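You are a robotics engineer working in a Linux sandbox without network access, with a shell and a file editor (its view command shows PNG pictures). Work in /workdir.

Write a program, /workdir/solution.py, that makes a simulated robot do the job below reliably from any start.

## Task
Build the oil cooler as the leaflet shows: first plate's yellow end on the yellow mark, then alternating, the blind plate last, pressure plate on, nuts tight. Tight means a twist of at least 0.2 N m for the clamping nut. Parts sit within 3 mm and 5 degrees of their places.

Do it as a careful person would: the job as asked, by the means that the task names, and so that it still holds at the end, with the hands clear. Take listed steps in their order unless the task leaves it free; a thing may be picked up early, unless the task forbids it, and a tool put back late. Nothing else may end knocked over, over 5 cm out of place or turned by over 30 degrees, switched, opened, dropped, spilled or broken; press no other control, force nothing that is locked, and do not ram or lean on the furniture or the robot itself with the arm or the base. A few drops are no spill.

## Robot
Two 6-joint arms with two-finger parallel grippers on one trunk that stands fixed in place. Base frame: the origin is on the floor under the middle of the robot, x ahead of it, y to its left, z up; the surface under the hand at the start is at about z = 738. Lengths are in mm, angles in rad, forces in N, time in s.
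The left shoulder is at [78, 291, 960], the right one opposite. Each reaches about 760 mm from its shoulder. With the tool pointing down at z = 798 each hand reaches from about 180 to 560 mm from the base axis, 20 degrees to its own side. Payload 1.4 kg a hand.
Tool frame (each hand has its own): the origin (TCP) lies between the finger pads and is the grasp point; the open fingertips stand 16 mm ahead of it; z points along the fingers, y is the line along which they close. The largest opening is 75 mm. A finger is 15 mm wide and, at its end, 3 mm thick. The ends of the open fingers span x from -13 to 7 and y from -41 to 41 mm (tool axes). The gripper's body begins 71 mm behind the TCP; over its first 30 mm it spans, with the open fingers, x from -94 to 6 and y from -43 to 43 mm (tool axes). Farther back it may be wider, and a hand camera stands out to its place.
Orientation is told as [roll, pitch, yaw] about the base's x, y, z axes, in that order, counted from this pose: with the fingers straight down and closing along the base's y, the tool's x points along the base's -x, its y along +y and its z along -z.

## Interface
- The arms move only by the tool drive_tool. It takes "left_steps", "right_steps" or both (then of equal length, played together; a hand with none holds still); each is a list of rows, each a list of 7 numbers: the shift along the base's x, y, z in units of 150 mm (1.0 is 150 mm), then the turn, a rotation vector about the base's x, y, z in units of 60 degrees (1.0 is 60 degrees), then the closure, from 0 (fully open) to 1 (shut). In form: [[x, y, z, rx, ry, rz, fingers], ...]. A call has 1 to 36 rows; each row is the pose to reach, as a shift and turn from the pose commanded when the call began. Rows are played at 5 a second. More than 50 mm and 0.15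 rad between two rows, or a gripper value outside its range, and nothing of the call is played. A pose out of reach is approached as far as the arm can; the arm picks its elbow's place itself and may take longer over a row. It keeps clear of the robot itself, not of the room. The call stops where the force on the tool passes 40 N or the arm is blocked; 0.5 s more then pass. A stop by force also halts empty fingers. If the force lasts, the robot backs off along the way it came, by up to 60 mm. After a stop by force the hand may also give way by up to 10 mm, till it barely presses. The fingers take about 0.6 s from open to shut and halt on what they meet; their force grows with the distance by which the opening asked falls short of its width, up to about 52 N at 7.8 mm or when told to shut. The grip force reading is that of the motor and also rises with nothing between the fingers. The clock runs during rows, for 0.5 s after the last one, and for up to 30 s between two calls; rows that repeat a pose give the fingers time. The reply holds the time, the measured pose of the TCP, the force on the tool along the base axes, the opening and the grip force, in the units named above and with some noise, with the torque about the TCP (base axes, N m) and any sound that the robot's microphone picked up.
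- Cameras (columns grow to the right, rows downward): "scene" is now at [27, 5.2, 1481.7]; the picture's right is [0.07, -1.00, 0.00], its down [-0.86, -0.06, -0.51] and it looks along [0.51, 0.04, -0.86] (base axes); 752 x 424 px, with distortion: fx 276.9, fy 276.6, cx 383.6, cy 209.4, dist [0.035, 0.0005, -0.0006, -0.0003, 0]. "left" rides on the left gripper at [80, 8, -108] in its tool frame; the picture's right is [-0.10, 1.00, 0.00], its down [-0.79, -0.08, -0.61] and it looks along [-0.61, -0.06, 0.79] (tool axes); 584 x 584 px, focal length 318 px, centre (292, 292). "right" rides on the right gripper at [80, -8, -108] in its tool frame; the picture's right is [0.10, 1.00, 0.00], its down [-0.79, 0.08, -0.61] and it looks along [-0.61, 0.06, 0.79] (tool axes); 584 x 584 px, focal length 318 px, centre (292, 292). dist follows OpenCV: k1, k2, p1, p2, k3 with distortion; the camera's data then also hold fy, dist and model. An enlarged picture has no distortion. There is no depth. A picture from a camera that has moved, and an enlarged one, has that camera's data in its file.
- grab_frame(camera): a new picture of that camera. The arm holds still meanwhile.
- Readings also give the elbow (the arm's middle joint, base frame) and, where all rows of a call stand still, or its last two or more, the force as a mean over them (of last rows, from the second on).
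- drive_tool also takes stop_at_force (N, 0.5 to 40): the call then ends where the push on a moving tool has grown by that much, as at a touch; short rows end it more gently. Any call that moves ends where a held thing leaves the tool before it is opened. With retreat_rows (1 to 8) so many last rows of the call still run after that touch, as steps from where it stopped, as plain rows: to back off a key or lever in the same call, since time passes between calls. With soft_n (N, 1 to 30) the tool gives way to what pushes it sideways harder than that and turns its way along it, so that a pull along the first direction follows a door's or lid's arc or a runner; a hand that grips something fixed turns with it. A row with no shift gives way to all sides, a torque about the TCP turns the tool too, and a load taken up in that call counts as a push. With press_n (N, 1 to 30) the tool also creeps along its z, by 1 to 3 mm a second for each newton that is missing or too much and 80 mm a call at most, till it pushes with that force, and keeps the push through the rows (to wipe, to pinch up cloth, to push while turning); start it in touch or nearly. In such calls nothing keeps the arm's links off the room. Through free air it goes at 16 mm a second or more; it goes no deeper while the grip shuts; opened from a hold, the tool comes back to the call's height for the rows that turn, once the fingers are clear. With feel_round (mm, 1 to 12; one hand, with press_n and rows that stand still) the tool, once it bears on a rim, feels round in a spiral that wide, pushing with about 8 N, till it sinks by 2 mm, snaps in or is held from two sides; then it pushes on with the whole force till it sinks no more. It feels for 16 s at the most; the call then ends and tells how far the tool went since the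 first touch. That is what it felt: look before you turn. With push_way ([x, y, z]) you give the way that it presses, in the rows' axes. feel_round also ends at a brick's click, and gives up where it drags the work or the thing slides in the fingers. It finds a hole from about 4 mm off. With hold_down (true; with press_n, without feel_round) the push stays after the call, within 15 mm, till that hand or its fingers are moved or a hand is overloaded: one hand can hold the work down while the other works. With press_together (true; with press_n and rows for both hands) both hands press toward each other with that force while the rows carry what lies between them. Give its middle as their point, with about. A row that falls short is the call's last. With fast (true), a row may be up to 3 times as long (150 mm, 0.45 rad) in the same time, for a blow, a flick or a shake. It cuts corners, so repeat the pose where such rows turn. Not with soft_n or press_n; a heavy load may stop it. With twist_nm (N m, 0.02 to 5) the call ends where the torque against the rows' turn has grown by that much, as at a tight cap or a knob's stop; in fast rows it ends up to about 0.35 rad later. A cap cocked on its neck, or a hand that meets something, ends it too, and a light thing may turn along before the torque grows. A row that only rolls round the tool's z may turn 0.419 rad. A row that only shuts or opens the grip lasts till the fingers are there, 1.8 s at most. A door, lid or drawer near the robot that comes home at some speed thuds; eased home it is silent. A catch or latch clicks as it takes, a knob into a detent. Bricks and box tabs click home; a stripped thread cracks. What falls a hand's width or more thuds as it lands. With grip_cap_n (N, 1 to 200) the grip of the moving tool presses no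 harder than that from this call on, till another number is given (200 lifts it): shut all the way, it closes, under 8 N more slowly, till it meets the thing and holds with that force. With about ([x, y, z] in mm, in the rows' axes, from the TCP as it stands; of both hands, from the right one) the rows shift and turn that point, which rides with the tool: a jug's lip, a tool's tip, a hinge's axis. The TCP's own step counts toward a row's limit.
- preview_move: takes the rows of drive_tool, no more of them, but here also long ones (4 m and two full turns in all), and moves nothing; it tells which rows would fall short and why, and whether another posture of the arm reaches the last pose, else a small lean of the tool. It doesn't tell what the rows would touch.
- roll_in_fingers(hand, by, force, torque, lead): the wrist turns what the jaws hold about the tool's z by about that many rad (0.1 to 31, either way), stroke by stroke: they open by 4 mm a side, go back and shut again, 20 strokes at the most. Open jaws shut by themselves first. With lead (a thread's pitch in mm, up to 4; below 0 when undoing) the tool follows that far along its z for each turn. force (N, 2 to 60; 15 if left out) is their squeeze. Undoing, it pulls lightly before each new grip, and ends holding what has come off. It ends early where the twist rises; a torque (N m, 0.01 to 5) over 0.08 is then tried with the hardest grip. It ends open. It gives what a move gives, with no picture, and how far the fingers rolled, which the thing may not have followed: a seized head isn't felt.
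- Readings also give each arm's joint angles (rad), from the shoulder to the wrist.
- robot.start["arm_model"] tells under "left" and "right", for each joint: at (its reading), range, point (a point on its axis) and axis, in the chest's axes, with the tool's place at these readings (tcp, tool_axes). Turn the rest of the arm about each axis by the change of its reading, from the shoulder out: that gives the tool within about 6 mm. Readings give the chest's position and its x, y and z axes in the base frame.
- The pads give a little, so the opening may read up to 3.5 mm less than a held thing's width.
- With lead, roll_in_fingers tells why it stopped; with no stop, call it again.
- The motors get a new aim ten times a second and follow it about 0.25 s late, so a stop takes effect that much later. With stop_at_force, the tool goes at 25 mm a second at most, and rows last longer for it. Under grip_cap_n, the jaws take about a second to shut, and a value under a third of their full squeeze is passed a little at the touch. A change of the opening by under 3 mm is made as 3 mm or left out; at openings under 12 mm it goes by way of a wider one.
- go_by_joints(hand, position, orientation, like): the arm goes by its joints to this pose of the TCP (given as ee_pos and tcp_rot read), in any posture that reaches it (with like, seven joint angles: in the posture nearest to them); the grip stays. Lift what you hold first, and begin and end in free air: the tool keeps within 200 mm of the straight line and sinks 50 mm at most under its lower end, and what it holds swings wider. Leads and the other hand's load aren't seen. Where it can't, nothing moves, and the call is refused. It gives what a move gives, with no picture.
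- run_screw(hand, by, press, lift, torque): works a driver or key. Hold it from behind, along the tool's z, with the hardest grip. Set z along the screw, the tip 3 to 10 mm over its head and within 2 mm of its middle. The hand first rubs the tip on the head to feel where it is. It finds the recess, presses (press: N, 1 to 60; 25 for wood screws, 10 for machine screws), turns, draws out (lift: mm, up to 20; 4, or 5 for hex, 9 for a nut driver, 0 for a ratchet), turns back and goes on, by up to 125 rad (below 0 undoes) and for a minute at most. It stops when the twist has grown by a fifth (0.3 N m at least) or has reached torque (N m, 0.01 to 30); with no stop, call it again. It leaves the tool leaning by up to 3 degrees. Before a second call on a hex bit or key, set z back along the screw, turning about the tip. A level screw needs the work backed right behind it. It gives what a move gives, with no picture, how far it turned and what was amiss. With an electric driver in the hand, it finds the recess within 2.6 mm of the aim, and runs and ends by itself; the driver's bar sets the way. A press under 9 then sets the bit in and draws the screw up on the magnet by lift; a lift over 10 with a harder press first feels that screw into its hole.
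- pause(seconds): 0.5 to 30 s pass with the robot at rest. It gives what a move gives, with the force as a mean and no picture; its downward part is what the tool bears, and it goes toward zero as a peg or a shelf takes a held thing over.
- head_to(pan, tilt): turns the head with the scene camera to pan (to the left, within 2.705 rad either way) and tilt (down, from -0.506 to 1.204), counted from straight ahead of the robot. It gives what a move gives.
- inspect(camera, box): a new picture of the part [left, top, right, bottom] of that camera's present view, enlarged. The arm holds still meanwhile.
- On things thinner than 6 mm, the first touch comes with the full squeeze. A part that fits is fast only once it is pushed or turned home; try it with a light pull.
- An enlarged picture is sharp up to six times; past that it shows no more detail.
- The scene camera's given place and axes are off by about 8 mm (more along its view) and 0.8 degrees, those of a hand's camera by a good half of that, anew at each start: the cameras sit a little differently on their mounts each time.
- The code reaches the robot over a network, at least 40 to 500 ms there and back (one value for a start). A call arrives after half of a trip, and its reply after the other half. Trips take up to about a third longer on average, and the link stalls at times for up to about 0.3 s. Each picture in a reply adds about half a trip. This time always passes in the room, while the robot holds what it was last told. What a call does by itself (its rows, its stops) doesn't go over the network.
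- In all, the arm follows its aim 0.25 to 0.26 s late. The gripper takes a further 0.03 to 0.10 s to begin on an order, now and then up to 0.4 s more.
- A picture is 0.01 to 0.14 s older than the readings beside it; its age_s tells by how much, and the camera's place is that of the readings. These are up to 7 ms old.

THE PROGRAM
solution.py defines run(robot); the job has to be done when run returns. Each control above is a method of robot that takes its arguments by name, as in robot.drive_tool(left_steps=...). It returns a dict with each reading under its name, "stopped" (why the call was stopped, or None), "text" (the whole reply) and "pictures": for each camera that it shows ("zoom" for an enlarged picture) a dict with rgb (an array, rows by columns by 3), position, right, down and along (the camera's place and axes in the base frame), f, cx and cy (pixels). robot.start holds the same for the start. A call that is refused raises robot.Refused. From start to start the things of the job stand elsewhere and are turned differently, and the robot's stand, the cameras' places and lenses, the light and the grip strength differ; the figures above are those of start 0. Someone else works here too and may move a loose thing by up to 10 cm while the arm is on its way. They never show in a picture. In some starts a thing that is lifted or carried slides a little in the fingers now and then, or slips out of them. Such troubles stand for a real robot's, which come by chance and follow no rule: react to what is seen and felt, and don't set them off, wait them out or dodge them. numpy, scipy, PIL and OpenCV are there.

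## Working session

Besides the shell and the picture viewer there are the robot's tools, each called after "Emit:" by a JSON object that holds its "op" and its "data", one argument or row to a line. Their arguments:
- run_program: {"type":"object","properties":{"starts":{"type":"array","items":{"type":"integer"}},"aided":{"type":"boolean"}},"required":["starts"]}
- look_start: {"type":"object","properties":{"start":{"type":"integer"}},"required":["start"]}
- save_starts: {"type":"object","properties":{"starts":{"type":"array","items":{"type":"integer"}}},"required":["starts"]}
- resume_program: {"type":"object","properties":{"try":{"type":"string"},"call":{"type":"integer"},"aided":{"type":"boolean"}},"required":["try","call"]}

Start 0 reads:
time_s: 0.0
left_ee_pos: [297.2, 150.0, 1005.7]
left_tcp_rot: [0.0, 0.002, -0.007]
left_ft_force: [-0.2, 0.6, -0.5]
left_torque: [0.01, 0.01, 0.02]
left_gripper_width: 75.0
left_grasp_force: 0.2
left_joint angles: [0.49, 0.183, 0.0, 1.522, 1.436, 1.571, 0.485]
left_elbow: [120.1, 268.0, 1219.8]
right_ee_pos: [276.4, -443.1, 1004.2]
right_tcp_rot: [-0.013, -0.002, -0.004]
right_ft_force: [1.4, -0.2, 0.3]
right_torque: [-0.02, 0.01, -0.02]
right_gripper_width: 75.0
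right_grasp_force: 0.1
right_joint angles: [-0.497, 0.093, 0.0, 1.632, 1.41, 1.58, -0.494]
right_elbow: [99.1, -320.8, 1223.1]
chest position: [0.0, -0.0, 960.0]
chest axes: [[1.0, -0.0001, 0.0], [0.0001, 1.0, 0.0], [0.0, 0.0, 1.0]]
head pan, tilt: [0.072, 1.03]
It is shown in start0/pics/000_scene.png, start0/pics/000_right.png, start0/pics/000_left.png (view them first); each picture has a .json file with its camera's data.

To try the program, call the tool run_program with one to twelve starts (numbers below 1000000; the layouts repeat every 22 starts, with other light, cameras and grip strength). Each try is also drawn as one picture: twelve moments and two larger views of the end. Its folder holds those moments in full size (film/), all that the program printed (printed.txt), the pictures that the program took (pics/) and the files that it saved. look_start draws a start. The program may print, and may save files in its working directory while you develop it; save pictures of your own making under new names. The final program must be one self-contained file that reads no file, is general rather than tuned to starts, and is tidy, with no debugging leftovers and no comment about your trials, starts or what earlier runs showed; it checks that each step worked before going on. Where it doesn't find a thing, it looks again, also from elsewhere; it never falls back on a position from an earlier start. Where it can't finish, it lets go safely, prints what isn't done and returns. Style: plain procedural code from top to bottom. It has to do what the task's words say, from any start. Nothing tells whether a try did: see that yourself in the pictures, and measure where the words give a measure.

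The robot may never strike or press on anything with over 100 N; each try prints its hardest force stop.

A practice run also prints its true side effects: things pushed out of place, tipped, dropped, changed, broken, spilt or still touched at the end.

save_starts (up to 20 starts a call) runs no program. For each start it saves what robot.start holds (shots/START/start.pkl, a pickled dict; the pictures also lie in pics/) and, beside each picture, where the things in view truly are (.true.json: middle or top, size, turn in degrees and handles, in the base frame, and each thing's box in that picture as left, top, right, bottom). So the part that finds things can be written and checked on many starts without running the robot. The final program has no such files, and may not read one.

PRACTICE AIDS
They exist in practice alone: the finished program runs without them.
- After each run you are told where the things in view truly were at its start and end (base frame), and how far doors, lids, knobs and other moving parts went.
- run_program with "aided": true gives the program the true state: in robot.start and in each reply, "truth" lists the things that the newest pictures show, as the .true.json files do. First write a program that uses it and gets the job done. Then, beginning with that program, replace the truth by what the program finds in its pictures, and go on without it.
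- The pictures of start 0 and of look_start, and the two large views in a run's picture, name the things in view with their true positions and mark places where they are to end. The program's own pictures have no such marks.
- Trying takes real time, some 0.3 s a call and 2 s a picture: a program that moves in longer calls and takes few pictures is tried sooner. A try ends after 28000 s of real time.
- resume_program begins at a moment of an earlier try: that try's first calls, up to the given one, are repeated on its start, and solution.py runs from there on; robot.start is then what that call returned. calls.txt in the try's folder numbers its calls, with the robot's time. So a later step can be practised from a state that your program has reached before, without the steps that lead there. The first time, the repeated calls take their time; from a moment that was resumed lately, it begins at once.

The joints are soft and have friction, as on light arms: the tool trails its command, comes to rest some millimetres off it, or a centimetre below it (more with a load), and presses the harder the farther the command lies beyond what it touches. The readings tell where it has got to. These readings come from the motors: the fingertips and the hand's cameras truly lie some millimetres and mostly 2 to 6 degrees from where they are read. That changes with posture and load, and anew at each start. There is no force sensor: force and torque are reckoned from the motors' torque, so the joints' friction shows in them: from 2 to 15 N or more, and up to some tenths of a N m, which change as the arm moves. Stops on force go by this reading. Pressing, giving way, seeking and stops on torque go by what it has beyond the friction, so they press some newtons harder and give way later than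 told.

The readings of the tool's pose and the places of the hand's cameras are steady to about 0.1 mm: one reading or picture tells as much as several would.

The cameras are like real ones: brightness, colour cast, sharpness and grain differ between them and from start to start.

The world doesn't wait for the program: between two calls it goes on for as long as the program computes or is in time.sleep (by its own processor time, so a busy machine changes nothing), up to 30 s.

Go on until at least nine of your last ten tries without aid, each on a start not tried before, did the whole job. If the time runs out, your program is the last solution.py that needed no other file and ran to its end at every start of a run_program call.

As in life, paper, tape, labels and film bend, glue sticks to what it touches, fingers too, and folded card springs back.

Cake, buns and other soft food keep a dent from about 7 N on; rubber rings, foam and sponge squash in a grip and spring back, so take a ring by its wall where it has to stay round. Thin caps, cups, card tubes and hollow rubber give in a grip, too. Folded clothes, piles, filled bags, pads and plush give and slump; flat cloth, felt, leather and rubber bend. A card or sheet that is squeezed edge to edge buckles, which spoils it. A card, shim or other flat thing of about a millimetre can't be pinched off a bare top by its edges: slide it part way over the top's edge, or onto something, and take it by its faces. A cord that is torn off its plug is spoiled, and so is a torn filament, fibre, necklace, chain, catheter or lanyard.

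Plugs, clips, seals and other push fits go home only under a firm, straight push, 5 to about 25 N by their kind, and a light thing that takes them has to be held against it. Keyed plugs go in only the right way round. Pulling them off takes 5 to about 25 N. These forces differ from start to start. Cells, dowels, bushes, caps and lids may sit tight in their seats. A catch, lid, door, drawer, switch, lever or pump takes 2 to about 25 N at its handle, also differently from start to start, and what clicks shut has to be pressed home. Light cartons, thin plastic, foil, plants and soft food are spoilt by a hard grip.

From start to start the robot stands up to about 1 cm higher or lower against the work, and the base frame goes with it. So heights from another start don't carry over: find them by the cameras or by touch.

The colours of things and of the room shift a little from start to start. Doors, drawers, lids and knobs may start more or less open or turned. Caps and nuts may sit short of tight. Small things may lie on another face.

```bash
cd /workdir; ls -laR . | head -50; for f in start0/pics/*.json; do echo $f; cat $f; echo; done; nproc; free -g; python3 -c "import cv2, scipy, numpy; print(cv2.__version__, scipy.__version__, numpy.__version__)"
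```

```text
.:
total 16
drwxr-xr-x  4 agent agent 4096 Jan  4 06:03 .
drwxr-xr-x 22 root  root  4096 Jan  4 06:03 ..
drwxr-xr-x  2 agent agent 4096 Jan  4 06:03 pics
drwxr-xr-x  3 agent agent 4096 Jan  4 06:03 start0

./pics:
total 8
drwxr-xr-x 2 agent agent 4096 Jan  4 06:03 .
drwxr-xr-x 4 agent agent 4096 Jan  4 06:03 ..

./start0:
total 12
drwxr-xr-x 3 agent agent 4096 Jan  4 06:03 .
drwxr-xr-x 4 agent agent 4096 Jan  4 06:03 ..
drwxr-xr-x 2 agent agent 4096 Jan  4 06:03 pics

./start0/pics:
total 1384
drwxr-xr-x 2 agent agent   4096 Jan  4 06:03 .
drwxr-xr-x 3 agent agent   4096 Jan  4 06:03 ..
-rw-r--r-- 1 agent agent    197 Jan  1  1970 000_left.json
-rw-r--r-- 1 agent agent 459384 Jan  1  1970 000_left.png
-rw-r--r-- 1 agent agent    198 Jan  1  1970 000_right.json
-rw-r--r-- 1 agent agent 466983 Jan  1  1970 000_right.png
-rw-r--r-- 1 agent agent    270 Jan  1  1970 000_scene.json
-rw-r--r-- 1 agent agent 461822 Jan  1  1970 000_scene.png
start0/pics/000_left.json
{"position": [219.1, 157.8, 1112.8], "right": [0.1058, 0.9944, 0.0007], "down": [0.7871, -0.0842, 0.6111], "along": [0.6078, -0.0641, -0.7916], "f": 318.3, "cx": 292.0, "cy": 292.0, "age_s": 0.042}
start0/pics/000_right.json
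{"position": [196.8, -448.4, 1113.6], "right": [-0.0923, 0.9957, -0.0112], "down": [0.7864, 0.0798, 0.6125], "along": [0.6108, 0.0477, -0.7904], "f": 318.3, "cx": 292.0, "cy": 292.0, "age_s": 0.032}
start0/pics/000_scene.json
{"position": [27.0, 5.2, 1481.7], "right": [0.071, -0.9975, 0.0], "down": [-0.8551, -0.0609, -0.5148], "along": [0.5135, 0.0365, -0.8573], "f": 276.9, "cx": 383.6, "cy": 209.4, "fy": 276.6, "dist": [0.035, 0.0005, -0.0006, -0.0003, 0], "model": "radial", "age_s": 0.052}
2
               total        used        free      shared  buff/cache   available
Mem:               3           0           3           0           0           3
Swap:              0           0           0
4.12.0 1.16.1 2.3.5
```

View /workdir/start0/pics/000_scene.png

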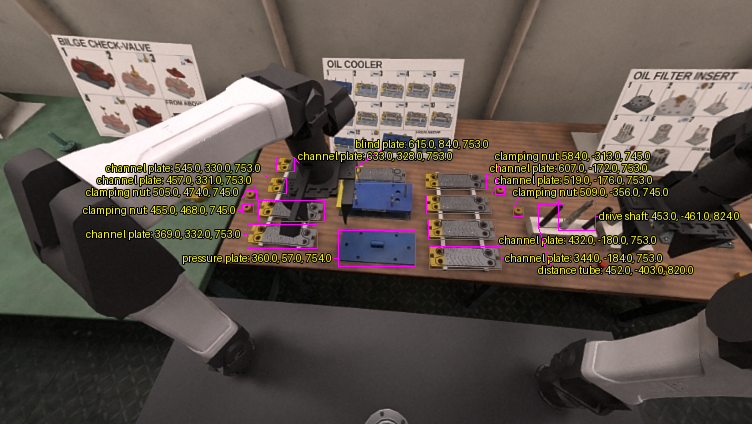

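View /workdir/start0/pics/000_left.png

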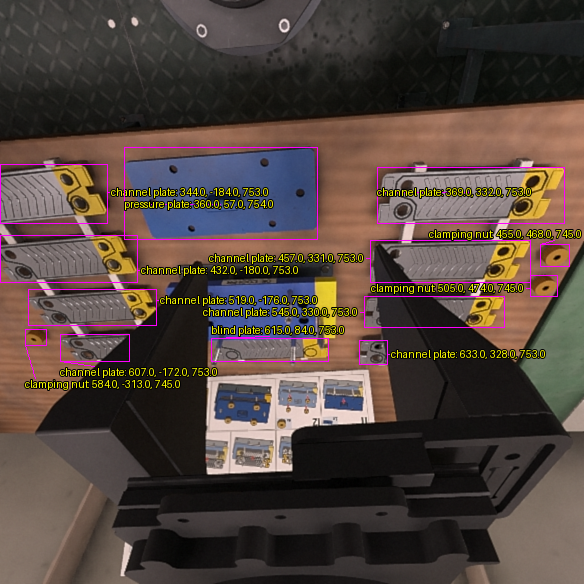

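View /workdir/start0/pics/000_right.png

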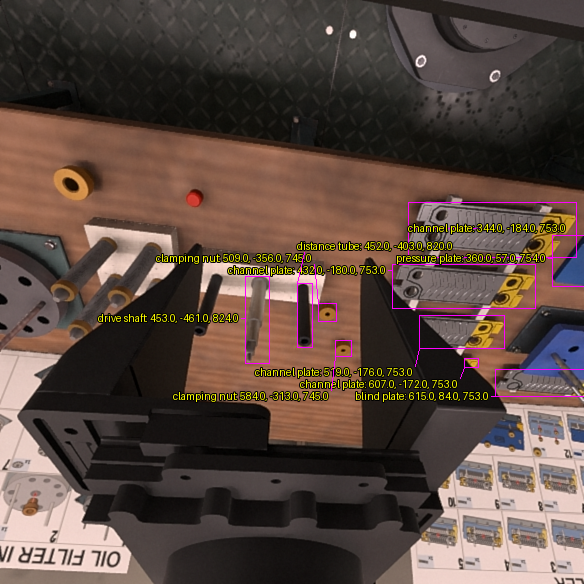

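Emit:
{"op": "save_starts", "data": {
  "starts": [0,1,2,3,4,5,6,7,8,9,10,11,12,13,14,15,16,17,18,19]
}}

```text
shots/0: start.pkl, pics/000_scene.true.json, pics/000_right.true.json, pics/000_left.true.json
shots/1: start.pkl, pics/000_scene.true.json, pics/000_right.true.json, pics/000_left.true.json
shots/2: start.pkl, pics/000_scene.true.json, pics/000_right.true.json, pics/000_left.true.json
shots/3: start.pkl, pics/000_scene.true.json, pics/000_right.true.json, pics/000_left.true.json
shots/4: start.pkl, pics/000_scene.true.json, pics/000_right.true.json, pics/000_left.true.json
shots/5: start.pkl, pics/000_scene.true.json, pics/000_right.true.json, pics/000_left.true.json
shots/6: start.pkl, pics/000_scene.true.json, pics/000_right.true.json, pics/000_left.true.json
shots/7: start.pkl, pics/000_scene.true.json, pics/000_right.true.json, pics/000_left.true.json
shots/8: start.pkl, pics/000_scene.true.json, pics/000_right.true.json, pics/000_left.true.json
shots/9: start.pkl, pics/000_scene.true.json, pics/000_right.true.json, pics/000_left.true.json
shots/10: start.pkl, pics/000_scene.true.json, pics/000_right.true.json, pics/000_left.true.json
shots/11: start.pkl, pics/000_scene.true.json, pics/000_right.true.json, pics/000_left.true.json
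shots/12: start.pkl, pics/000_scene.true.json, pics/000_right.true.json, pics/000_left.true.json
shots/13: start.pkl, pics/000_scene.true.json, pics/000_right.true.json, pics/000_left.true.json
shots/14: start.pkl, pics/000_scene.true.json, pics/000_right.true.json, pics/000_left.true.json
shots/15: start.pkl, pics/000_scene.true.json, pics/000_right.true.json, pics/000_left.true.json
shots/16: start.pkl, pics/000_scene.true.json, pics/000_right.true.json, pics/000_left.true.json
shots/17: start.pkl, pics/000_scene.true.json, pics/000_right.true.json, pics/000_left.true.json
shots/18: start.pkl, pics/000_scene.true.json, pics/000_right.true.json, pics/000_left.true.json
shots/19: start.pkl, pics/000_scene.true.json, pics/000_right.true.json, pics/000_left.true.json
```

Emit:
{"op": "look_start", "data": {
  "start": 1
}}

```text
time_s: 0.0
left_ee_pos: [266.3, 455.7, 1010.4]
left_tcp_rot: [0.012, 0.0, 0.002]
left_ft_force: [0.7, 0.7, 0.3]
left_torque: [0.01, -0.03, -0.01]
left_gripper_width: 75.0
left_grasp_force: 0.0
left_joint angles: [-0.552, 0.086, 0.0, 1.616, 1.435, 1.581, -0.55]
left_elbow: [95.9, 322.2, 1222.9]
right_ee_pos: [256.9, -466.3, 1010.4]
right_tcp_rot: [-0.012, 0.002, -0.004]
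right_ft_force: [0.2, -0.3, 0.1]
right_torque: [-0.02, -0.02, 0.01]
right_gripper_width: 75.0
right_grasp_force: 0.1
right_joint angles: [-0.6, 0.079, 0.0, 1.623, 1.435, 1.581, -0.597]
right_elbow: [94.0, -322.9, 1222.9]
chest position: [0.1, -0.1, 960.2]
chest axes: [[1.0, 0.0, 0.0], [0.0, 1.0, 0.0], [0.0, 0.0, 1.0]]
head pan, tilt: [0.063, 1.018]
pictures: runs/002_start1/pics/000_scene.png, runs/002_start1/pics/000_right.png, runs/002_start1/pics/000_left.png
```

```bash
cd /workdir; ls shots/0 shots/0/pics; cat shots/0/pics/000_scene.true.json; echo; python3 -c "
import pickle
d=pickle.load(open('shots/0/start.pkl','rb'))
for k,v in d.items():
    if k!='pictures': print(k,':',v)
for k,v in d['pictures'].items():
    print(k,{a:(b if a!='rgb' else b.shape) for a,b in v.items()})
"
```

```text
shots/0:
pics
start.pkl

shots/0/pics:
000_left.json
000_left.png
000_left.true.json
000_right.json
000_right.png
000_right.true.json
000_scene.json
000_scene.png
000_scene.true.json
{"time_s": 0.0, "things": [{"name": "channel plate", "centre": [369.0, 332.0, 753.0], "size": [190.0, 58.0, 4.0], "yaw": -91.0, "tilt": 0, "foot_top_z": [751.0, 755.0], "box": [247, 224, 317, 248]}, {"name": "channel plate", "centre": [457.0, 331.0, 753.0], "size": [190.0, 58.0, 4.0], "yaw": -91.0, "tilt": 0, "foot_top_z": [751.0, 755.0], "box": [258, 200, 324, 221]}, {"name": "channel plate", "centre": [545.0, 330.0, 753.0], "size": [190.0, 58.0, 4.0], "yaw": -91.0, "tilt": 0, "foot_top_z": [751.0, 755.0], "box": [267, 177, 286, 193]}, {"name": "channel plate", "centre": [633.0, 328.0, 753.0], "size": [190.0, 58.0, 4.0], "yaw": -91.0, "tilt": 0, "foot_top_z": [751.0, 755.0], "box": [276, 157, 294, 171]}, {"name": "channel plate", "centre": [344.0, -184.0, 753.0], "size": [190.0, 58.0, 4.0], "yaw":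 -87.0, "tilt": 0, "foot_top_z": [751.0, 755.0], "box": [429, 246, 501, 269]}, {"name": "channel plate", "centre": [432.0, -180.0, 753.0], "size": [190.0, 58.0, 4.0], "yaw": -87.0, "tilt": 0, "foot_top_z": [751.0, 755.0], "box": [428, 219, 495, 239]}, {"name": "channel plate", "centre": [519.0, -176.0, 753.0], "size": [190.0, 58.0, 4.0], "yaw": -87.0, "tilt": 0, "foot_top_z": [751.0, 755.0], "box": [426, 195, 491, 213]}, {"name": "channel plate", "centre": [607.0, -172.0, 753.0], "size": [190.0, 58.0, 4.0], "yaw": -87.0, "tilt": 0, "foot_top_z": [751.0, 755.0], "box": [425, 173, 486, 189]}, {"name": "blind plate", "centre": [615.0, 84.0, 753.0], "size": [190.0, 58.0, 4.0], "yaw": -89.0, "tilt": 0, "foot_top_z": [751.0, 755.0], "box": [355, 167, 405, 183]}, {"name": "pressure plate", "centre": [360.0, 57.0, 754.0], "size": [214.0, 96.0, 34.0], "yaw": -89.0, "tilt": 0, "foot_top_z": [737.0, 771.0], "box": [338, 230, 415, 266]}, {"name": "clamping nut", "centre": [455.0, 468.0, 745.0], "size": [26.0, 26.0, 16.0], "yaw": -85.0, "tilt": 0, "foot_top_z": [737.0, 753.0], "box": [242, 204, 253, 213]}, {"name": "clamping nut", "centre": [505.0, 474.0, 745.0], "size": [26.0, 26.0, 16.0], "yaw": -92.0, "tilt": 0, "foot_top_z": [737.0, 753.0], "box": [245, 190, 256, 199]}, {"name": "clamping nut", "centre": [509.0, -356.0, 745.0], "size": [26.0, 26.0, 16.0], "yaw": -89.0, "tilt": 0, "foot_top_z": [737.0, 753.0], "box": [513, 207, 523, 216]}, {"name": "clamping nut", "centre": [584.0, -313.0, 745.0], "size": [26.0, 26.0, 16.0], "yaw": -110.0, "tilt": 0, "foot_top_z": [737.0, 753.0], "box": [495, 186, 504, 194]}, {"name": "distance tube", "centre": [452.0, -403.0, 820.0], "size": [16.0, 16.0, 100.0], "yaw": -90.0, "tilt": 0, "foot_top_z": [769.0, 870.0], "box": [538, 204, 563, 227]},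 {"name": "drive shaft", "centre": [453.0, -461.0, 824.0], "size": [24.0, 24.0, 161.0], "yaw": -90.0, "tilt": 0, "foot_top_z": [743.0, 904.0], "box": [558, 199, 595, 230]}]}
stopped : None
text : time_s: 0.0
left_ee_pos: [297.2, 150.0, 1005.7]
left_tcp_rot: [0.0, 0.002, -0.007]
left_ft_force: [-0.2, 0.6, -0.5]
left_torque: [0.01, 0.01, 0.02]
left_gripper_width: 75.0
left_grasp_force: 0.2
left_joint angles: [0.49, 0.183, 0.0, 1.522, 1.436, 1.571, 0.485]
left_elbow: [120.1, 268.0, 1219.8]
right_ee_pos: [276.4, -443.1, 1004.2]
right_tcp_rot: [-0.013, -0.002, -0.004]
right_ft_force: [1.4, -0.2, 0.3]
right_torque: [-0.02, 0.01, -0.02]
right_gripper_width: 75.0
right_grasp_force: 0.1
right_joint angles: [-0.497, 0.093, 0.0, 1.632, 1.41, 1.58, -0.494]
right_elbow: [99.1, -320.8, 1223.1]
chest position: [0.0, -0.0, 960.0]
chest axes: [[1.0, -0.0001, 0.0], [0.0001, 1.0, 0.0], [0.0, 0.0, 1.0]]
head pan, tilt: [0.072, 1.03]
time_s : 0.0
left_ee_pos : [297.2, 150.0, 1005.7]
left_tcp_rot : [0.0, 0.002, -0.007]
left_ft_force : [-0.2, 0.6, -0.5]
left_torque : [0.01, 0.01, 0.02]
left_gripper_width : 75.0
left_grasp_force : 0.2
left_joint angles : [0.49, 0.183, 0.0, 1.522, 1.436, 1.571, 0.485]
left_elbow : [120.1, 268.0, 1219.8]
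right_ee_pos : [276.4, -443.1, 1004.2]
right_tcp_rot : [-0.013, -0.002, -0.004]
right_ft_force : [1.4, -0.2, 0.3]
right_torque : [-0.02, 0.01, -0.02]
right_gripper_width : 75.0
right_grasp_force : 0.1
right_joint angles : [-0.497, 0.093, 0.0, 1.632, 1.41, 1.58, -0.494]
right_elbow : [99.1, -320.8, 1223.1]
chest position : [0.0, -0.0, 960.0]
chest axes : [[1.0, -0.0001, 0.0], [0.0001, 1.0, 0.0], [0.0, 0.0, 1.0]]
head pan, tilt : [0.072, 1.03]
arm_model : {'left': {'at': [0.49079, 0.18361, 0.0, 1.52193, 1.43693, 1.5708, 0.4845], 'range': [[-2.58309, 3.01942], [-1.53589, 2.05949], [0.0, 0.0], [0.03491, 3.05433], [-1.53589, 1.53589], [0.03491, 3.10669], [-2.05949, 2.05949]], 'point': [[60.0, 300.0, -40.9], [77.6, 290.6, 0.0], [77.6, 290.6, 0.0], [120.2, 267.8, 259.6], [341.4, 149.6, 286.1], [376.2, 131.1, 212.0], [341.3, 149.7, 176.8]], 'axis': [[0.0, 0.0, -1.0], [0.4713, 0.882, 0.0], [0.0, 0.0, 0.0], [0.4713, 0.882, 0.0], [0.4713, 0.882, 0.0], [0.882, -0.4713, -0.001], [0.0009, -0.0004, 1.0]], 'slides': [False, False, False, False, False, False, False], 'tcp': [297.2, 150.0, 45.8], 'tool_axes': [[-1.0, 0.0063, 0.0009], [0.0063, 1.0, 0.0004], [-0.0009, 0.0004, -1.0]]}, 'right': {'at': [-0.49742, 0.0918, 0.0, 1.63241, 1.4104, 1.58022, -0.49445], 'range': [[-2.58309, 3.01942], [-1.53589, 2.05949], [0.0, 0.0], [0.03491, 3.05433], [-1.53589, 1.53589], [0.03491, 3.10669], [-2.05949, 2.05949]], 'point': [[60.0, -300.0, -40.9], [77.6, -309.5, 0.0], [77.6, -309.5, 0.0], [98.9, -321.1, 262.9], [319.7, -441.0, 284.7], [354.9, -460.1, 211.0], [320.2, -441.6, 175.4]], 'axis': [[0.0, 0.0, 1.0], [0.4771, 0.8789, 0.0], [0.0, 0.0, 0.0], [0.4771, 0.8789, 0.0], [0.4771, 0.8789, 0.0], [-0.8788, 0.4771, -0.007], [0.0016, -0.0116, -0.9999]], 'slides': [False, False, False, False, False, False, False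], 'tcp': [276.4, -443.0, 44.4], 'tool_axes': [[-1.0, 0.0029, -0.0017], [0.0029, 0.9999, -0.0116], [0.0016, -0.0116, -0.9999]]}}
scene {'position': array([  27. ,    5.2, 1481.7]), 'right': array([ 0.071 , -0.9975,  0.    ]), 'down': array([-0.8551, -0.0609, -0.5148]), 'along': array([ 0.5135,  0.0365, -0.8573]), 'f': 276.9, 'cx': 383.6, 'cy': 209.4, 'fy': 276.6, 'dist': array([ 0.035 ,  0.0005, -0.0006, -0.0003,  0.    ]), 'model': 'radial', 'age_s': 0.052, 'rgb': (424, 752, 3)}
right {'position': array([ 196.8, -448.4, 1113.6]), 'right': array([-0.0923,  0.9957, -0.0112]), 'down': array([0.7864, 0.0798, 0.6125]), 'along': array([ 0.6108,  0.0477, -0.7904]), 'f': 318.3, 'cx': 292.0, 'cy': 292.0, 'age_s': 0.032, 'rgb': (584, 584, 3)}
left {'position': array([ 219.1,  157.8, 1112.8]), 'right': array([1.058e-01, 9.944e-01, 7.000e-04]), 'down': array([ 0.7871, -0.0842,  0.6111]), 'along': array([ 0.6078, -0.0641, -0.7916]), 'f': 318.3, 'cx': 292.0, 'cy': 292.0, 'age_s': 0.042, 'rgb': (584, 584, 3)}
```

View /workdir/runs/002_start1/pics/000_scene.png

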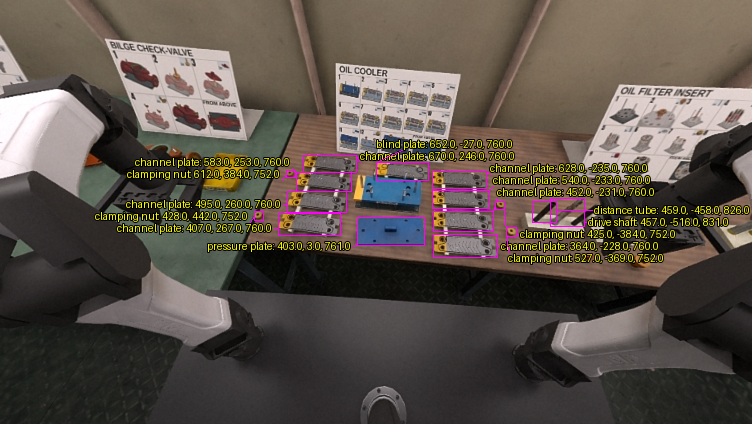

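```bash
cd /workdir; cat > solution.py <<'E'
def run(robot):
    for box in ([330,55,470,160],[335,70,400,125],[395,75,465,125],[335,105,400,160],[395,110,465,160],[345,155,435,215],[345,205,435,255],[270,145,360,240],[425,160,520,265]):
        r=robot.inspect(camera="scene",box=box)
        print(r["text"])
        print({k:(v if k!='rgb' else v.shape) for k,v in r["pictures"]["zoom"].items()})
    print(robot.start.get("truth"))
E
python3 - <<'E'
import json,glob
for s in range(20):
    t={}
    for c in ['scene','left','right']:
        for th in json.load(open(f'/workdir/shots/{s}/pics/000_{c}.true.json'))['things']:
            t[(th['name'],tuple(th['centre']))]=th
    print(s)
    for k,th in sorted(t.items()):
        if th['name'] in('channel plate','blind plate','pressure plate','clamping nut'):
            print('   ',th['name'][:8],th['centre'],th['yaw'],th['tilt'],end=';')
        else: print('   ',th['name'],end=';')
    print()
E
```

```text
0
    blind pl [615.0, 84.0, 753.0] -89.0 0;    channel  [344.0, -184.0, 753.0] -87.0 0;    channel  [369.0, 332.0, 753.0] -91.0 0;    channel  [432.0, -180.0, 753.0] -87.0 0;    channel  [457.0, 331.0, 753.0] -91.0 0;    channel  [519.0, -176.0, 753.0] -87.0 0;    channel  [545.0, 330.0, 753.0] -91.0 0;    channel  [607.0, -172.0, 753.0] -87.0 0;    channel  [633.0, 328.0, 753.0] -91.0 0;    clamping [455.0, 468.0, 745.0] -85.0 0;    clamping [505.0, 474.0, 745.0] -92.0 0;    clamping [509.0, -356.0, 745.0] -89.0 0;    clamping [584.0, -313.0, 745.0] -110.0 0;    distance tube;    drive shaft;    pressure [360.0, 57.0, 754.0] -89.0 0;
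1
    blind pl [652.0, -27.0, 760.0] -94.0 0;    channel  [364.0, -228.0, 760.0] -91.0 0;    channel  [407.0, 267.0, 760.0] -94.0 0;    channel  [452.0, -231.0, 760.0] -91.0 0;    channel  [495.0, 260.0, 760.0] -94.0 0;    channel  [540.0, -233.0, 760.0] -91.0 0;    channel  [583.0, 253.0, 760.0] -94.0 0;    channel  [628.0, -235.0, 760.0] -91.0 0;    channel  [670.0, 246.0, 760.0] -94.0 0;    clamping [425.0, -384.0, 752.0] -110.0 0;    clamping [428.0, 442.0, 752.0] 93.0 0;    clamping [527.0, -369.0, 752.0] -82.0 0;    clamping [612.0, 384.0, 752.0] -79.0 0;    distance tube;    drive shaft;    pressure [403.0, 3.0, 761.0] -86.0 0;
2
    blind pl [647.0, 119.0, 760.0] -80.0 0;    channel  [374.0, 324.0, 760.0] -88.0 0;    channel  [393.0, -157.0, 760.0] -80.0 0;    channel  [462.0, 327.0, 760.0] -88.0 0;    channel  [480.0, -141.0, 760.0] -80.0 0;    channel  [550.0, 330.0, 760.0] -88.0 0;    channel  [566.0, -125.0, 760.0] -80.0 0;    channel  [638.0, 332.0, 760.0] -88.0 0;    channel  [653.0, -109.0, 760.0] -80.0 0;    clamping [414.0, -295.0, 752.0] -110.0 0;    clamping [433.0, 477.0, 752.0] 38.0 0;    clamping [494.0, 499.0, 752.0] -89.0 0;    clamping [525.0, -319.0, 752.0] -86.0 0;    distance tube;    drive shaft;    pressure [376.0, 81.0, 761.0] -85.0 0;
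3
    blind pl [592.0, 168.0, 755.0] -84.0 0;    channel  [303.0, 372.0, 755.0] -85.0 0;    channel  [354.0, -138.0, 755.0] -85.0 0;    channel  [391.0, 380.0, 755.0] -85.0 0;    channel  [442.0, -130.0, 755.0] -85.0 0;    channel  [479.0, 387.0, 755.0] -85.0 0;    channel  [529.0, -122.0, 755.0] -85.0 0;    channel  [567.0, 394.0, 755.0] -85.0 0;    channel  [617.0, -114.0, 755.0] -85.0 0;    clamping [390.0, 506.0, 747.0] -86.0 0;    clamping [531.0, 533.0, 747.0] -83.0 0;    clamping [551.0, -292.0, 747.0] -116.0 0;    clamping [648.0, -261.0, 747.0] -104.0 0;    distance tube;    drive shaft;    pressure [340.0, 140.0, 756.0] -86.0 0;
4
    blind pl [625.0, 6.0, 752.0] -94.0 0;    channel  [371.0, -210.0, 752.0] -93.0 0;    channel  [379.0, 280.0, 752.0] -94.0 0;    channel  [458.0, -214.0, 752.0] -93.0 0;    channel  [467.0, 274.0, 752.0] -94.0 0;    channel  [546.0, -219.0, 752.0] -93.0 0;    channel  [555.0, 268.0, 752.0] -94.0 0;    channel  [634.0, -224.0, 752.0] -93.0 0;    channel  [642.0, 262.0, 752.0] -94.0 0;    clamping [447.0, -345.0, 744.0] -145.0 0;    clamping [503.0, 405.0, 744.0] -104.0 0;    clamping [519.0, -411.0, 744.0] -67.0 0;    clamping [571.0, 408.0, 744.0] -92.0 0;    distance tube;    plate rest;    pressure [380.0, 27.0, 753.0] -93.0 0;
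5
    blind pl [657.0, 43.0, 762.0] -92.0 0;    channel  [375.0, 261.0, 762.0] -90.0 0;    channel  [393.0, -241.0, 762.0] -84.0 0;    channel  [463.0, 261.0, 762.0] -90.0 0;    channel  [481.0, -231.0, 762.0] -84.0 0;    channel  [551.0, 261.0, 762.0] -90.0 0;    channel  [568.0, -222.0, 762.0] -84.0 0;    channel  [639.0, 261.0, 762.0] -90.0 0;    channel  [656.0, -212.0, 762.0] -84.0 0;    clamping [425.0, 398.0, 754.0] -89.0 0;    clamping [453.0, -398.0, 754.0] 126.0 0;    clamping [535.0, 411.0, 754.0] -70.0 0;    clamping [566.0, -414.0, 754.0] -78.0 0;    plate rest;    plate rest;    pressure [410.0, -1.0, 763.0] -84.0 0;
6
    blind pl [647.0, 70.0, 756.0] -96.0 0;    channel  [356.0, 295.0, 756.0] -87.0 0;    channel  [388.0, -201.0, 756.0] -82.0 0;    channel  [444.0, 300.0, 756.0] -87.0 0;    channel  [475.0, -189.0, 756.0] -82.0 0;    channel  [532.0, 304.0, 756.0] -87.0 0;    channel  [562.0, -178.0, 756.0] -82.0 0;    channel  [620.0, 309.0, 756.0] -87.0 0;    channel  [649.0, -166.0, 756.0] -82.0 0;    clamping [409.0, 437.0, 748.0] -80.0 0;    clamping [491.0, -353.0, 748.0] -70.0 0;    clamping [525.0, 436.0, 748.0] -77.0 0;    clamping [631.0, -357.0, 748.0] -163.0 0;    plate rest;    plate rest;    pressure [381.0, 42.0, 757.0] -86.0 0;
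7
    blind pl [658.0, 39.0, 747.0] -96.0 0;    channel  [370.0, 253.0, 747.0] -87.0 0;    channel  [420.0, -246.0, 747.0] -86.0 0;    channel  [458.0, 258.0, 747.0] -87.0 0;    channel  [507.0, -239.0, 747.0] -86.0 0;    channel  [546.0, 263.0, 747.0] -87.0 0;    channel  [595.0, -233.0, 747.0] -86.0 0;    channel  [634.0, 268.0, 747.0] -87.0 0;    channel  [683.0, -226.0, 747.0] -86.0 0;    clamping [343.0, 383.0, 739.0] -111.0 0;    clamping [410.0, -378.0, 739.0] -118.0 0;    clamping [465.0, -396.0, 739.0] -114.0 0;    clamping [511.0, 400.0, 739.0] -83.0 0;    plate rest;    plate rest;    pressure [405.0, 13.0, 748.0] -85.0 0;
8
    blind pl [628.0, 98.0, 748.0] -93.0 0;    channel  [339.0, 302.0, 748.0] -88.0 0;    channel  [366.0, -187.0, 748.0] -84.0 0;    channel  [427.0, 305.0, 748.0] -88.0 0;    channel  [453.0, -178.0, 748.0] -84.0 0;    channel  [515.0, 307.0, 748.0] -88.0 0;    channel  [541.0, -169.0, 748.0] -84.0 0;    channel  [603.0, 310.0, 748.0] -88.0 0;    channel  [628.0, -160.0, 748.0] -84.0 0;    clamping [348.0, 459.0, 740.0] -64.0 0;    clamping [406.0, -324.0, 740.0] -59.0 0;    clamping [435.0, 443.0, 740.0] -65.0 0;    clamping [491.0, -331.0, 740.0] -123.0 0;    distance tube;    plate rest;    pressure [362.0, 48.0, 749.0] -89.0 0;
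9
    blind pl [644.0, 70.0, 757.0] -73.0 0;    channel  [368.0, 287.0, 757.0] -82.0 0;    channel  [393.0, -190.0, 757.0] -90.0 0;    channel  [455.0, 300.0, 757.0] -82.0 0;    channel  [481.0, -190.0, 757.0] -90.0 0;    channel  [542.0, 313.0, 757.0] -82.0 0;    channel  [569.0, -189.0, 757.0] -90.0 0;    channel  [629.0, 326.0, 757.0] -82.0 0;    channel  [657.0, -188.0, 757.0] -90.0 0;    clamping [427.0, 425.0, 749.0] -91.0 0;    clamping [469.0, 455.0, 749.0] -89.0 0;    clamping [493.0, -326.0, 749.0] -66.0 0;    clamping [557.0, -348.0, 749.0] -70.0 0;    distance tube;    drive shaft;    pressure [393.0, 43.0, 758.0] -89.0 0;
10
    blind pl [642.0, 105.0, 751.0] -93.0 0;    channel  [364.0, 341.0, 751.0] -83.0 0;    channel  [380.0, -140.0, 751.0] -84.0 0;    channel  [451.0, 353.0, 751.0] -83.0 0;    channel  [467.0, -130.0, 751.0] -84.0 0;    channel  [538.0, 364.0, 751.0] -83.0 0;    channel  [555.0, -120.0, 751.0] -84.0 0;    channel  [626.0, 375.0, 751.0] -83.0 0;    channel  [642.0, -111.0, 751.0] -84.0 0;    clamping [422.0, 499.0, 743.0] -106.0 0;    clamping [464.0, -293.0, 743.0] -151.0 0;    clamping [489.0, 495.0, 743.0] -73.0 0;    clamping [529.0, -262.0, 743.0] -81.0 0;    distance tube;    drive shaft;    pressure [371.0, 96.0, 752.0] -87.0 0;
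11
    blind pl [626.0, -9.0, 762.0] -94.0 0;    channel  [350.0, -260.0, 762.0] -85.0 0;    channel  [367.0, 207.0, 762.0] -89.0 0;    channel  [438.0, -252.0, 762.0] -85.0 0;    channel  [455.0, 209.0, 762.0] -89.0 0;    channel  [525.0, -244.0, 762.0] -85.0 0;    channel  [543.0, 210.0, 762.0] -89.0 0;    channel  [613.0, -236.0, 762.0] -85.0 0;    channel  [631.0, 212.0, 762.0] -89.0 0;    clamping [389.0, -396.0, 754.0] -75.0 0;    clamping [443.0, 350.0, 754.0] -2.0 0;    clamping [584.0, 371.0, 754.0] -75.0 0;    distance tube;    plate rest;    pressure [371.0, -30.0, 763.0] -87.0 0;    scrap tray;
12
    blind pl [644.0, 65.0, 754.0] -82.0 0;    channel  [351.0, 294.0, 754.0] -86.0 0;    channel  [390.0, -173.0, 754.0] -94.0 0;    channel  [439.0, 300.0, 754.0] -86.0 0;    channel  [478.0, -180.0, 754.0] -94.0 0;    channel  [527.0, 306.0, 754.0] -86.0 0;    channel  [566.0, -187.0, 754.0] -94.0 0;    channel  [615.0, 312.0, 754.0] -86.0 0;    channel  [653.0, -193.0, 754.0] -94.0 0;    clamping [412.0, -314.0, 746.0] 178.0 0;    clamping [445.0, 446.0, 746.0] 69.0 0;    clamping [546.0, 462.0, 746.0] -102.0 0;    clamping [682.0, -325.0, 746.0] -97.0 0;    distance tube;    drive shaft;    pressure [377.0, 53.0, 755.0] -91.0 0;
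13
    blind pl [637.0, 84.0, 752.0] -87.0 0;    channel  [339.0, -192.0, 752.0] -83.0 0;    channel  [364.0, 284.0, 752.0] -87.0 0;    channel  [427.0, -181.0, 752.0] -83.0 0;    channel  [452.0, 290.0, 752.0] -87.0 0;    channel  [514.0, -171.0, 752.0] -83.0 0;    channel  [540.0, 295.0, 752.0] -87.0 0;    channel  [601.0, -161.0, 752.0] -83.0 0;    channel  [628.0, 300.0, 752.0] -87.0 0;    clamping [372.0, 455.0, 744.0] -64.0 0;    clamping [438.0, -324.0, 744.0] -84.0 0;    clamping [537.0, -325.0, 744.0] 18.0 0;    clamping [555.0, 449.0, 744.0] -64.0 0;    distance tube;    drive shaft;    pressure [357.0, 59.0, 753.0] -90.0 0;
14
    blind pl [627.0, 99.0, 762.0] -84.0 0;    channel  [351.0, -163.0, 762.0] -92.0 0;    channel  [363.0, 327.0, 762.0] -94.0 0;    channel  [439.0, -165.0, 762.0] -92.0 0;    channel  [451.0, 322.0, 762.0] -94.0 0;    channel  [527.0, -167.0, 762.0] -92.0 0;    channel  [539.0, 316.0, 762.0] -94.0 0;    channel  [615.0, -170.0, 762.0] -92.0 0;    channel  [626.0, 310.0, 762.0] -94.0 0;    clamping [349.0, -310.0, 754.0] 154.0 0;    clamping [375.0, 456.0, 754.0] -104.0 0;    clamping [556.0, -343.0, 754.0] -86.0 0;    clamping [664.0, 460.0, 754.0] -101.0 0;    distance tube;    drive shaft;    pressure [372.0, 89.0, 763.0] -85.0 0;
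15
    blind pl [614.0, 73.0, 746.0] -83.0 0;    channel  [333.0, -206.0, 746.0] -90.0 0;    channel  [353.0, 291.0, 746.0] -92.0 0;    channel  [421.0, -206.0, 746.0] -90.0 0;    channel  [441.0, 288.0, 746.0] -92.0 0;    channel  [509.0, -206.0, 746.0] -90.0 0;    channel  [529.0, 286.0, 746.0] -92.0 0;    channel  [597.0, -206.0, 746.0] -90.0 0;    channel  [617.0, 283.0, 746.0] -92.0 0;    clamping [359.0, 418.0, 738.0] -73.0 0;    clamping [449.0, -363.0, 738.0] -108.0 0;    clamping [524.0, 415.0, 738.0] -101.0 0;    distance tube;    plate rest;    plate rest;    pressure [361.0, 65.0, 747.0] -89.0 0;
16
    blind pl [610.0, -136.0, 760.0] -91.0 0;    channel  [345.0, 70.0, 760.0] -89.0 0;    channel  [346.0, -414.0, 760.0] -87.0 0;    channel  [433.0, -409.0, 760.0] -87.0 0;    channel  [433.0, 71.0, 760.0] -89.0 0;    channel  [521.0, -404.0, 760.0] -87.0 0;    channel  [521.0, 72.0, 760.0] -89.0 0;    channel  [609.0, -400.0, 760.0] -87.0 0;    channel  [609.0, 74.0, 760.0] -89.0 0;    clamping [372.0, -579.0, 752.0] -146.0 0;    clamping [431.0, 224.0, 752.0] -9.0 0;    clamping [443.0, -545.0, 752.0] -74.0 0;    clamping [589.0, 229.0, 752.0] -70.0 0;    plate rest;    pressure [358.0, -175.0, 761.0] 111.0 0;    scrap tray;
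17
    blind pl [619.0, 157.0, 749.0] -95.0 0;    channel  [335.0, 388.0, 749.0] -84.0 0;    channel  [350.0, -112.0, 749.0] -86.0 0;    channel  [423.0, 397.0, 749.0] -84.0 0;    channel  [438.0, -105.0, 749.0] -86.0 0;    channel  [510.0, 405.0, 749.0] -84.0 0;    channel  [525.0, -98.0, 749.0] -86.0 0;    channel  [598.0, 414.0, 749.0] -84.0 0;    channel  [613.0, -92.0, 749.0] -86.0 0;    clamping [345.0, 522.0, 741.0] 98.0 0;    clamping [396.0, -263.0, 741.0] -57.0 0;    clamping [448.0, 542.0, 741.0] -54.0 0;    clamping [456.0, -249.0, 741.0] -87.0 0;    distance tube;    drive shaft;    pressure [371.0, 125.0, 750.0] -90.0 0;
18
    blind pl [657.0, 114.0, 763.0] -98.0 0;    channel  [372.0, -127.0, 763.0] -99.0 0;    channel  [398.0, 329.0, 763.0] -89.0 0;    channel  [459.0, -140.0, 763.0] -99.0 0;    channel  [486.0, 331.0, 763.0] -89.0 0;    channel  [546.0, -153.0, 763.0] -99.0 0;    channel  [574.0, 333.0, 763.0] -89.0 0;    channel  [633.0, -166.0, 763.0] -99.0 0;    channel  [662.0, 335.0, 763.0] -89.0 0;    clamping [383.0, 485.0, 755.0] -74.0 0;    clamping [385.0, -294.0, 755.0] -126.0 0;    clamping [516.0, 467.0, 755.0] 13.0 0;    clamping [533.0, -303.0, 755.0] -110.0 0;    distance tube;    drive shaft;    pressure [411.0, 101.0, 764.0] -87.0 0;
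19
    blind pl [646.0, 139.0, 761.0] -96.0 0;    channel  [338.0, -91.0, 761.0] -98.0 0;    channel  [410.0, 390.0, 761.0] -100.0 0;    channel  [425.0, -103.0, 761.0] -98.0 0;    channel  [497.0, 375.0, 761.0] -100.0 0;    channel  [513.0, -115.0, 761.0] -98.0 0;    channel  [584.0, 360.0, 761.0] -100.0 0;    channel  [600.0, -126.0, 761.0] -98.0 0;    channel  [671.0, 346.0, 761.0] -100.0 0;    clamping [346.0, -263.0, 753.0] -65.0 0;    clamping [522.0, -263.0, 753.0] -109.0 0;    clamping [535.0, 505.0, 753.0] -28.0 0;    clamping [636.0, 490.0, 753.0] -84.0 0;    distance tube;    drive shaft;    pressure [387.0, 136.0, 762.0] -102.0 0;
```

Emit:
{"op": "run_program", "data": {
  "starts": [1],
  "aided": true
}}

```text
start 1: the program ran to its end; ended at 2 s after 9 calls; force stops 0; side effects: none; picture: runs/003_start1/film.png
truly, at the start (base frame, mm): channel plate middle [407.0, 267.0, 760.0], turned -94.0 degrees; channel plate middle [495.0, 260.0, 760.0], turned -94.0 degrees; channel plate middle [583.0, 253.0, 760.0], turned -94.0 degrees; channel plate middle [670.0, 246.0, 760.0], turned -94.0 degrees; channel plate middle [364.0, -228.0, 760.0], turned -91.0 degrees; channel plate middle [452.0, -231.0, 760.0], turned -91.0 degrees; channel plate middle [540.0, -233.0, 760.0], turned -91.0 degrees; channel plate middle [628.0, -235.0, 760.0], turned -91.0 degrees; blind plate middle [652.0, -27.0, 760.0], turned -94.0 degrees; pressure plate middle [403.0, 3.0, 761.0], turned -86.0 degrees; clamping nut middle [428.0, 442.0, 752.0], turned 93.0 degrees; clamping nut middle [612.0, 384.0, 752.0], turned -79.0 degrees; clamping nut middle [425.0, -384.0, 752.0], turned -110.0 degrees; clamping nut middle [527.0, -369.0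, 752.0], turned -82.0 degrees; distance tube middle [459.0, -458.0, 826.0], turned -92.0 degrees; drive shaft middle [457.0, -516.0, 831.0], turned -92.0 degrees
truly, at the end (base frame, mm): channel plate middle [407.0, 267.0, 760.0], turned -94.0 degrees; channel plate middle [495.0, 260.0, 760.0], turned -94.0 degrees; channel plate middle [583.0, 253.0, 760.0], turned -94.0 degrees; channel plate middle [670.0, 246.0, 760.0], turned -94.0 degrees; channel plate middle [364.0, -228.0, 760.0], turned -91.0 degrees; channel plate middle [452.0, -231.0, 760.0], turned -91.0 degrees; channel plate middle [540.0, -233.0, 760.0], turned -91.0 degrees; channel plate middle [628.0, -235.0, 760.0], turned -91.0 degrees; blind plate middle [652.0, -27.0, 760.0], turned -94.0 degrees; pressure plate middle [403.0, 3.0, 761.0], turned -86.0 degrees; clamping nut middle [428.0, 442.0, 752.0], turned 93.0 degrees; clamping nut middle [612.0, 384.0, 752.0], turned -79.0 degrees; clamping nut middle [425.0, -384.0, 752.0], turned -110.0 degrees; clamping nut middle [527.0, -369.0, 752.0], turned -82.0 degrees; distance tube middle [459.0, -458.0, 826.0], turned -92.0 degrees; drive shaft middle [457.0, -516.0, 831.0], turned -92.0 degrees
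right': array([ 0.0633, -0.998 ,  0.    ]), 'down': array([-0.8488, -0.0538, -0.526 ]), 'along': array([ 0.525 ,  0.0333, -0.8505]), 'f': 1009.2, 'cx': 22.0, 'cy': 197.7, 'age_s': 0.045, 'rgb': (421, 752, 3)}
[{'name': 'channel plate', 'centre': [407.0, 267.0, 760.0], 'size': [190.0, 58.0, 4.0], 'yaw': -94.0, 'tilt': 0, 'foot_top_z': [758.0, 762.0]}, {'name': 'channel plate', 'centre': [495.0, 260.0, 760.0], 'size': [190.0, 58.0, 4.0], 'yaw': -94.0, 'tilt': 0, 'foot_top_z': [758.0, 762.0]}, {'name': 'channel plate', 'centre': [583.0, 253.0, 760.0], 'size': [190.0, 58.0, 4.0], 'yaw': -94.0, 'tilt': 0, 'foot_top_z': [758.0, 762.0]}, {'name': 'channel plate', 'centre': [670.0, 246.0, 760.0], 'size': [190.0, 58.0, 4.0], 'yaw': -94.0, 'tilt': 0, 'foot_top_z': [758.0, 762.0]}, {'name': 'channel plate', 'centre': [364.0, -228.0, 760.0], 'size': [190.0, 58.0, 4.0], 'yaw': -91.0, 'tilt': 0, 'foot_top_z': [758.0, 762.0]}, {'name': 'channel plate', 'centre': [452.0, -231.0, 760.0], 'size': [190.0, 58.0, 4.0], 'yaw': -91.0, 'tilt': 0, 'foot_top_z': [758.0, 762.0]}, {'name': 'channel plate', 'centre': [540.0, -233.0, 760.0], 'size': [190.0, 58.0, 4.0], 'yaw': -91.0, 'tilt': 0, 'foot_top_z': [758.0, 762.0]}, {'name': 'channel plate', 'centre': [628.0, -235.0, 760.0], 'size': [190.0, 58.0, 4.0], 'yaw': -91.0, 'tilt': 0, 'foot_top_z': [758.0, 762.0]}, {'name': 'blind plate', 'centre': [652.0, -27.0, 760.0], 'size': [190.0, 58.0, 4.0], 'yaw': -94.0, 'tilt': 0, 'foot_top_z': [758.0, 762.0]}, {'name': 'pressure plate', 'centre': [403.0, 3.0, 761.0], 'size': [214.0, 96.0, 34.0], 'yaw': -86.0, 'tilt': 0, 'foot_top_z': [744.0, 778.0]}, {'name': 'clamping nut', 'centre': [428.0, 442.0, 752.0], 'size': [26.0, 26.0, 16.0], 'yaw': 93.0, 'tilt': 0, 'foot_top_z': [744.0, 760.0]}, {'name': 'clamping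 nut', 'centre': [612.0, 384.0, 752.0], 'size': [26.0, 26.0, 16.0], 'yaw': -79.0, 'tilt': 0, 'foot_top_z': [744.0, 760.0]}, {'name': 'clamping nut', 'centre': [425.0, -384.0, 752.0], 'size': [26.0, 26.0, 16.0], 'yaw': -110.0, 'tilt': 0, 'foot_top_z': [744.0, 760.0]}, {'name': 'clamping nut', 'centre': [527.0, -369.0, 752.0], 'size': [26.0, 26.0, 16.0], 'yaw': -82.0, 'tilt': 0, 'foot_top_z': [744.0, 760.0]}, {'name': 'distance tube', 'centre': [459.0, -458.0, 826.0], 'size': [16.0, 16.0, 100.0], 'yaw': -92.0, 'tilt': 0, 'foot_top_z': [776.0, 876.0]}, {'name': 'drive shaft', 'centre': [457.0, -516.0, 831.0], 'size': [24.0, 24.0, 161.0], 'yaw': -92.0, 'tilt': 0, 'foot_top_z': [750.0, 911.0]}]
```

```bash
cd /workdir; ls runs/003_start1 runs/003_start1/pics runs/003_start1/film; cat runs/003_start1/calls.txt; head -c 1500 runs/003_start1/printed.txt
```

```text
runs/003_start1:
calls.txt
film
film.png
pics
printed.txt
solution.py

runs/003_start1/film:
00_0s.png
01_0s.png
02_0s.png
03_0s.png
04_0s.png
05_0s.png
06_2s.png
07_2s.png
08_2s.png
09_2s.png
10_2s.png
11_2s.png

runs/003_start1/pics:
000_left.json
000_left.png
000_right.json
000_right.png
000_scene.json
000_scene.png
001_zoom.json
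001_zoom.png
002_zoom.json
002_zoom.png
003_zoom.json
003_zoom.png
004_zoom.json
004_zoom.png
005_zoom.json
005_zoom.png
006_zoom.json
006_zoom.png
007_zoom.json
007_zoom.png
008_zoom.json
008_zoom.png
009_zoom.json
009_zoom.png
1 0.1 s inspect
2 0.3 s inspect
3 0.5 s inspect
4 0.6 s inspect
5 0.8 s inspect
6 1.0 s inspect
7 1.2 s inspect
8 1.4 s inspect
9 1.5 s inspect
4.07 times; it has an f, cx and cy of its own
{'position': array([  28. ,    4.7, 1482.7]), 'right': array([ 0.0633, -0.998 ,  0.    ]), 'down': array([-0.8488, -0.0538, -0.526 ]), 'along': array([ 0.525 ,  0.0333, -0.8505]), 'f': 1024.8, 'cx': 309.6, 'cy': 620.8, 'age_s': 0.037, 'rgb': (421, 752, 3)}
7.80 times; it has an f, cx and cy of its own
{'position': array([  28. ,    4.7, 1482.7]), 'right': array([ 0.0633, -0.998 ,  0.    ]), 'down': array([-0.8488, -0.0538, -0.526 ]), 'along': array([ 0.525 ,  0.0333, -0.8505]), 'f': 1961.7, 'cx': 500.3, 'cy': 1075.7, 'age_s': 0.05, 'rgb': (421, 752, 3)}
8.53 times; it has an f, cx and cy of its own
{'position': array([  28. ,    4.7, 1482.7]), 'right': array([ 0.0633, -0.998 ,  0.    ]), 'down': array([-0.8488, -0.0538, -0.526 ]), 'along': array([ 0.525 ,  0.0333, -0.8505]), 'f': 2145.7, 'cx': -16.8, 'cy': 1135.1, 'age_s': 0.03, 'rgb': (421, 752, 3)}
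7.72 times; it has an f, cx and cy of its own
{'position': array([  28. ,    4.7, 1482.7]), 'right': array([ 0.0633, -0.998 ,  0.    ]), 'down': array([-0.8488, -0.0538, -0.526 ]), 'along': array([ 0.525 ,  0.0333, -0.8505]), 'f': 1941.6, 'cx': 499.7, 'cy': 801.1, 'age_s': 0.044, 'rgb': (421, 752, 3)}
8.46 times; it has an f, cx and cy of its own
{'position': array([  28. ,    4.7, 1482.7]), 'right': array([ 0.0633, -0.998 ,  0.    ]), 'down': array([-0.8488, -0.0538, -0.526 ]), 'along': array([ 0.525 ,  0.0333, -0.8505]), 'f': 2128.5, 'cx': -14.7, 'cy': 836.4, 'age_s': 0.024, 'rgb': 
```

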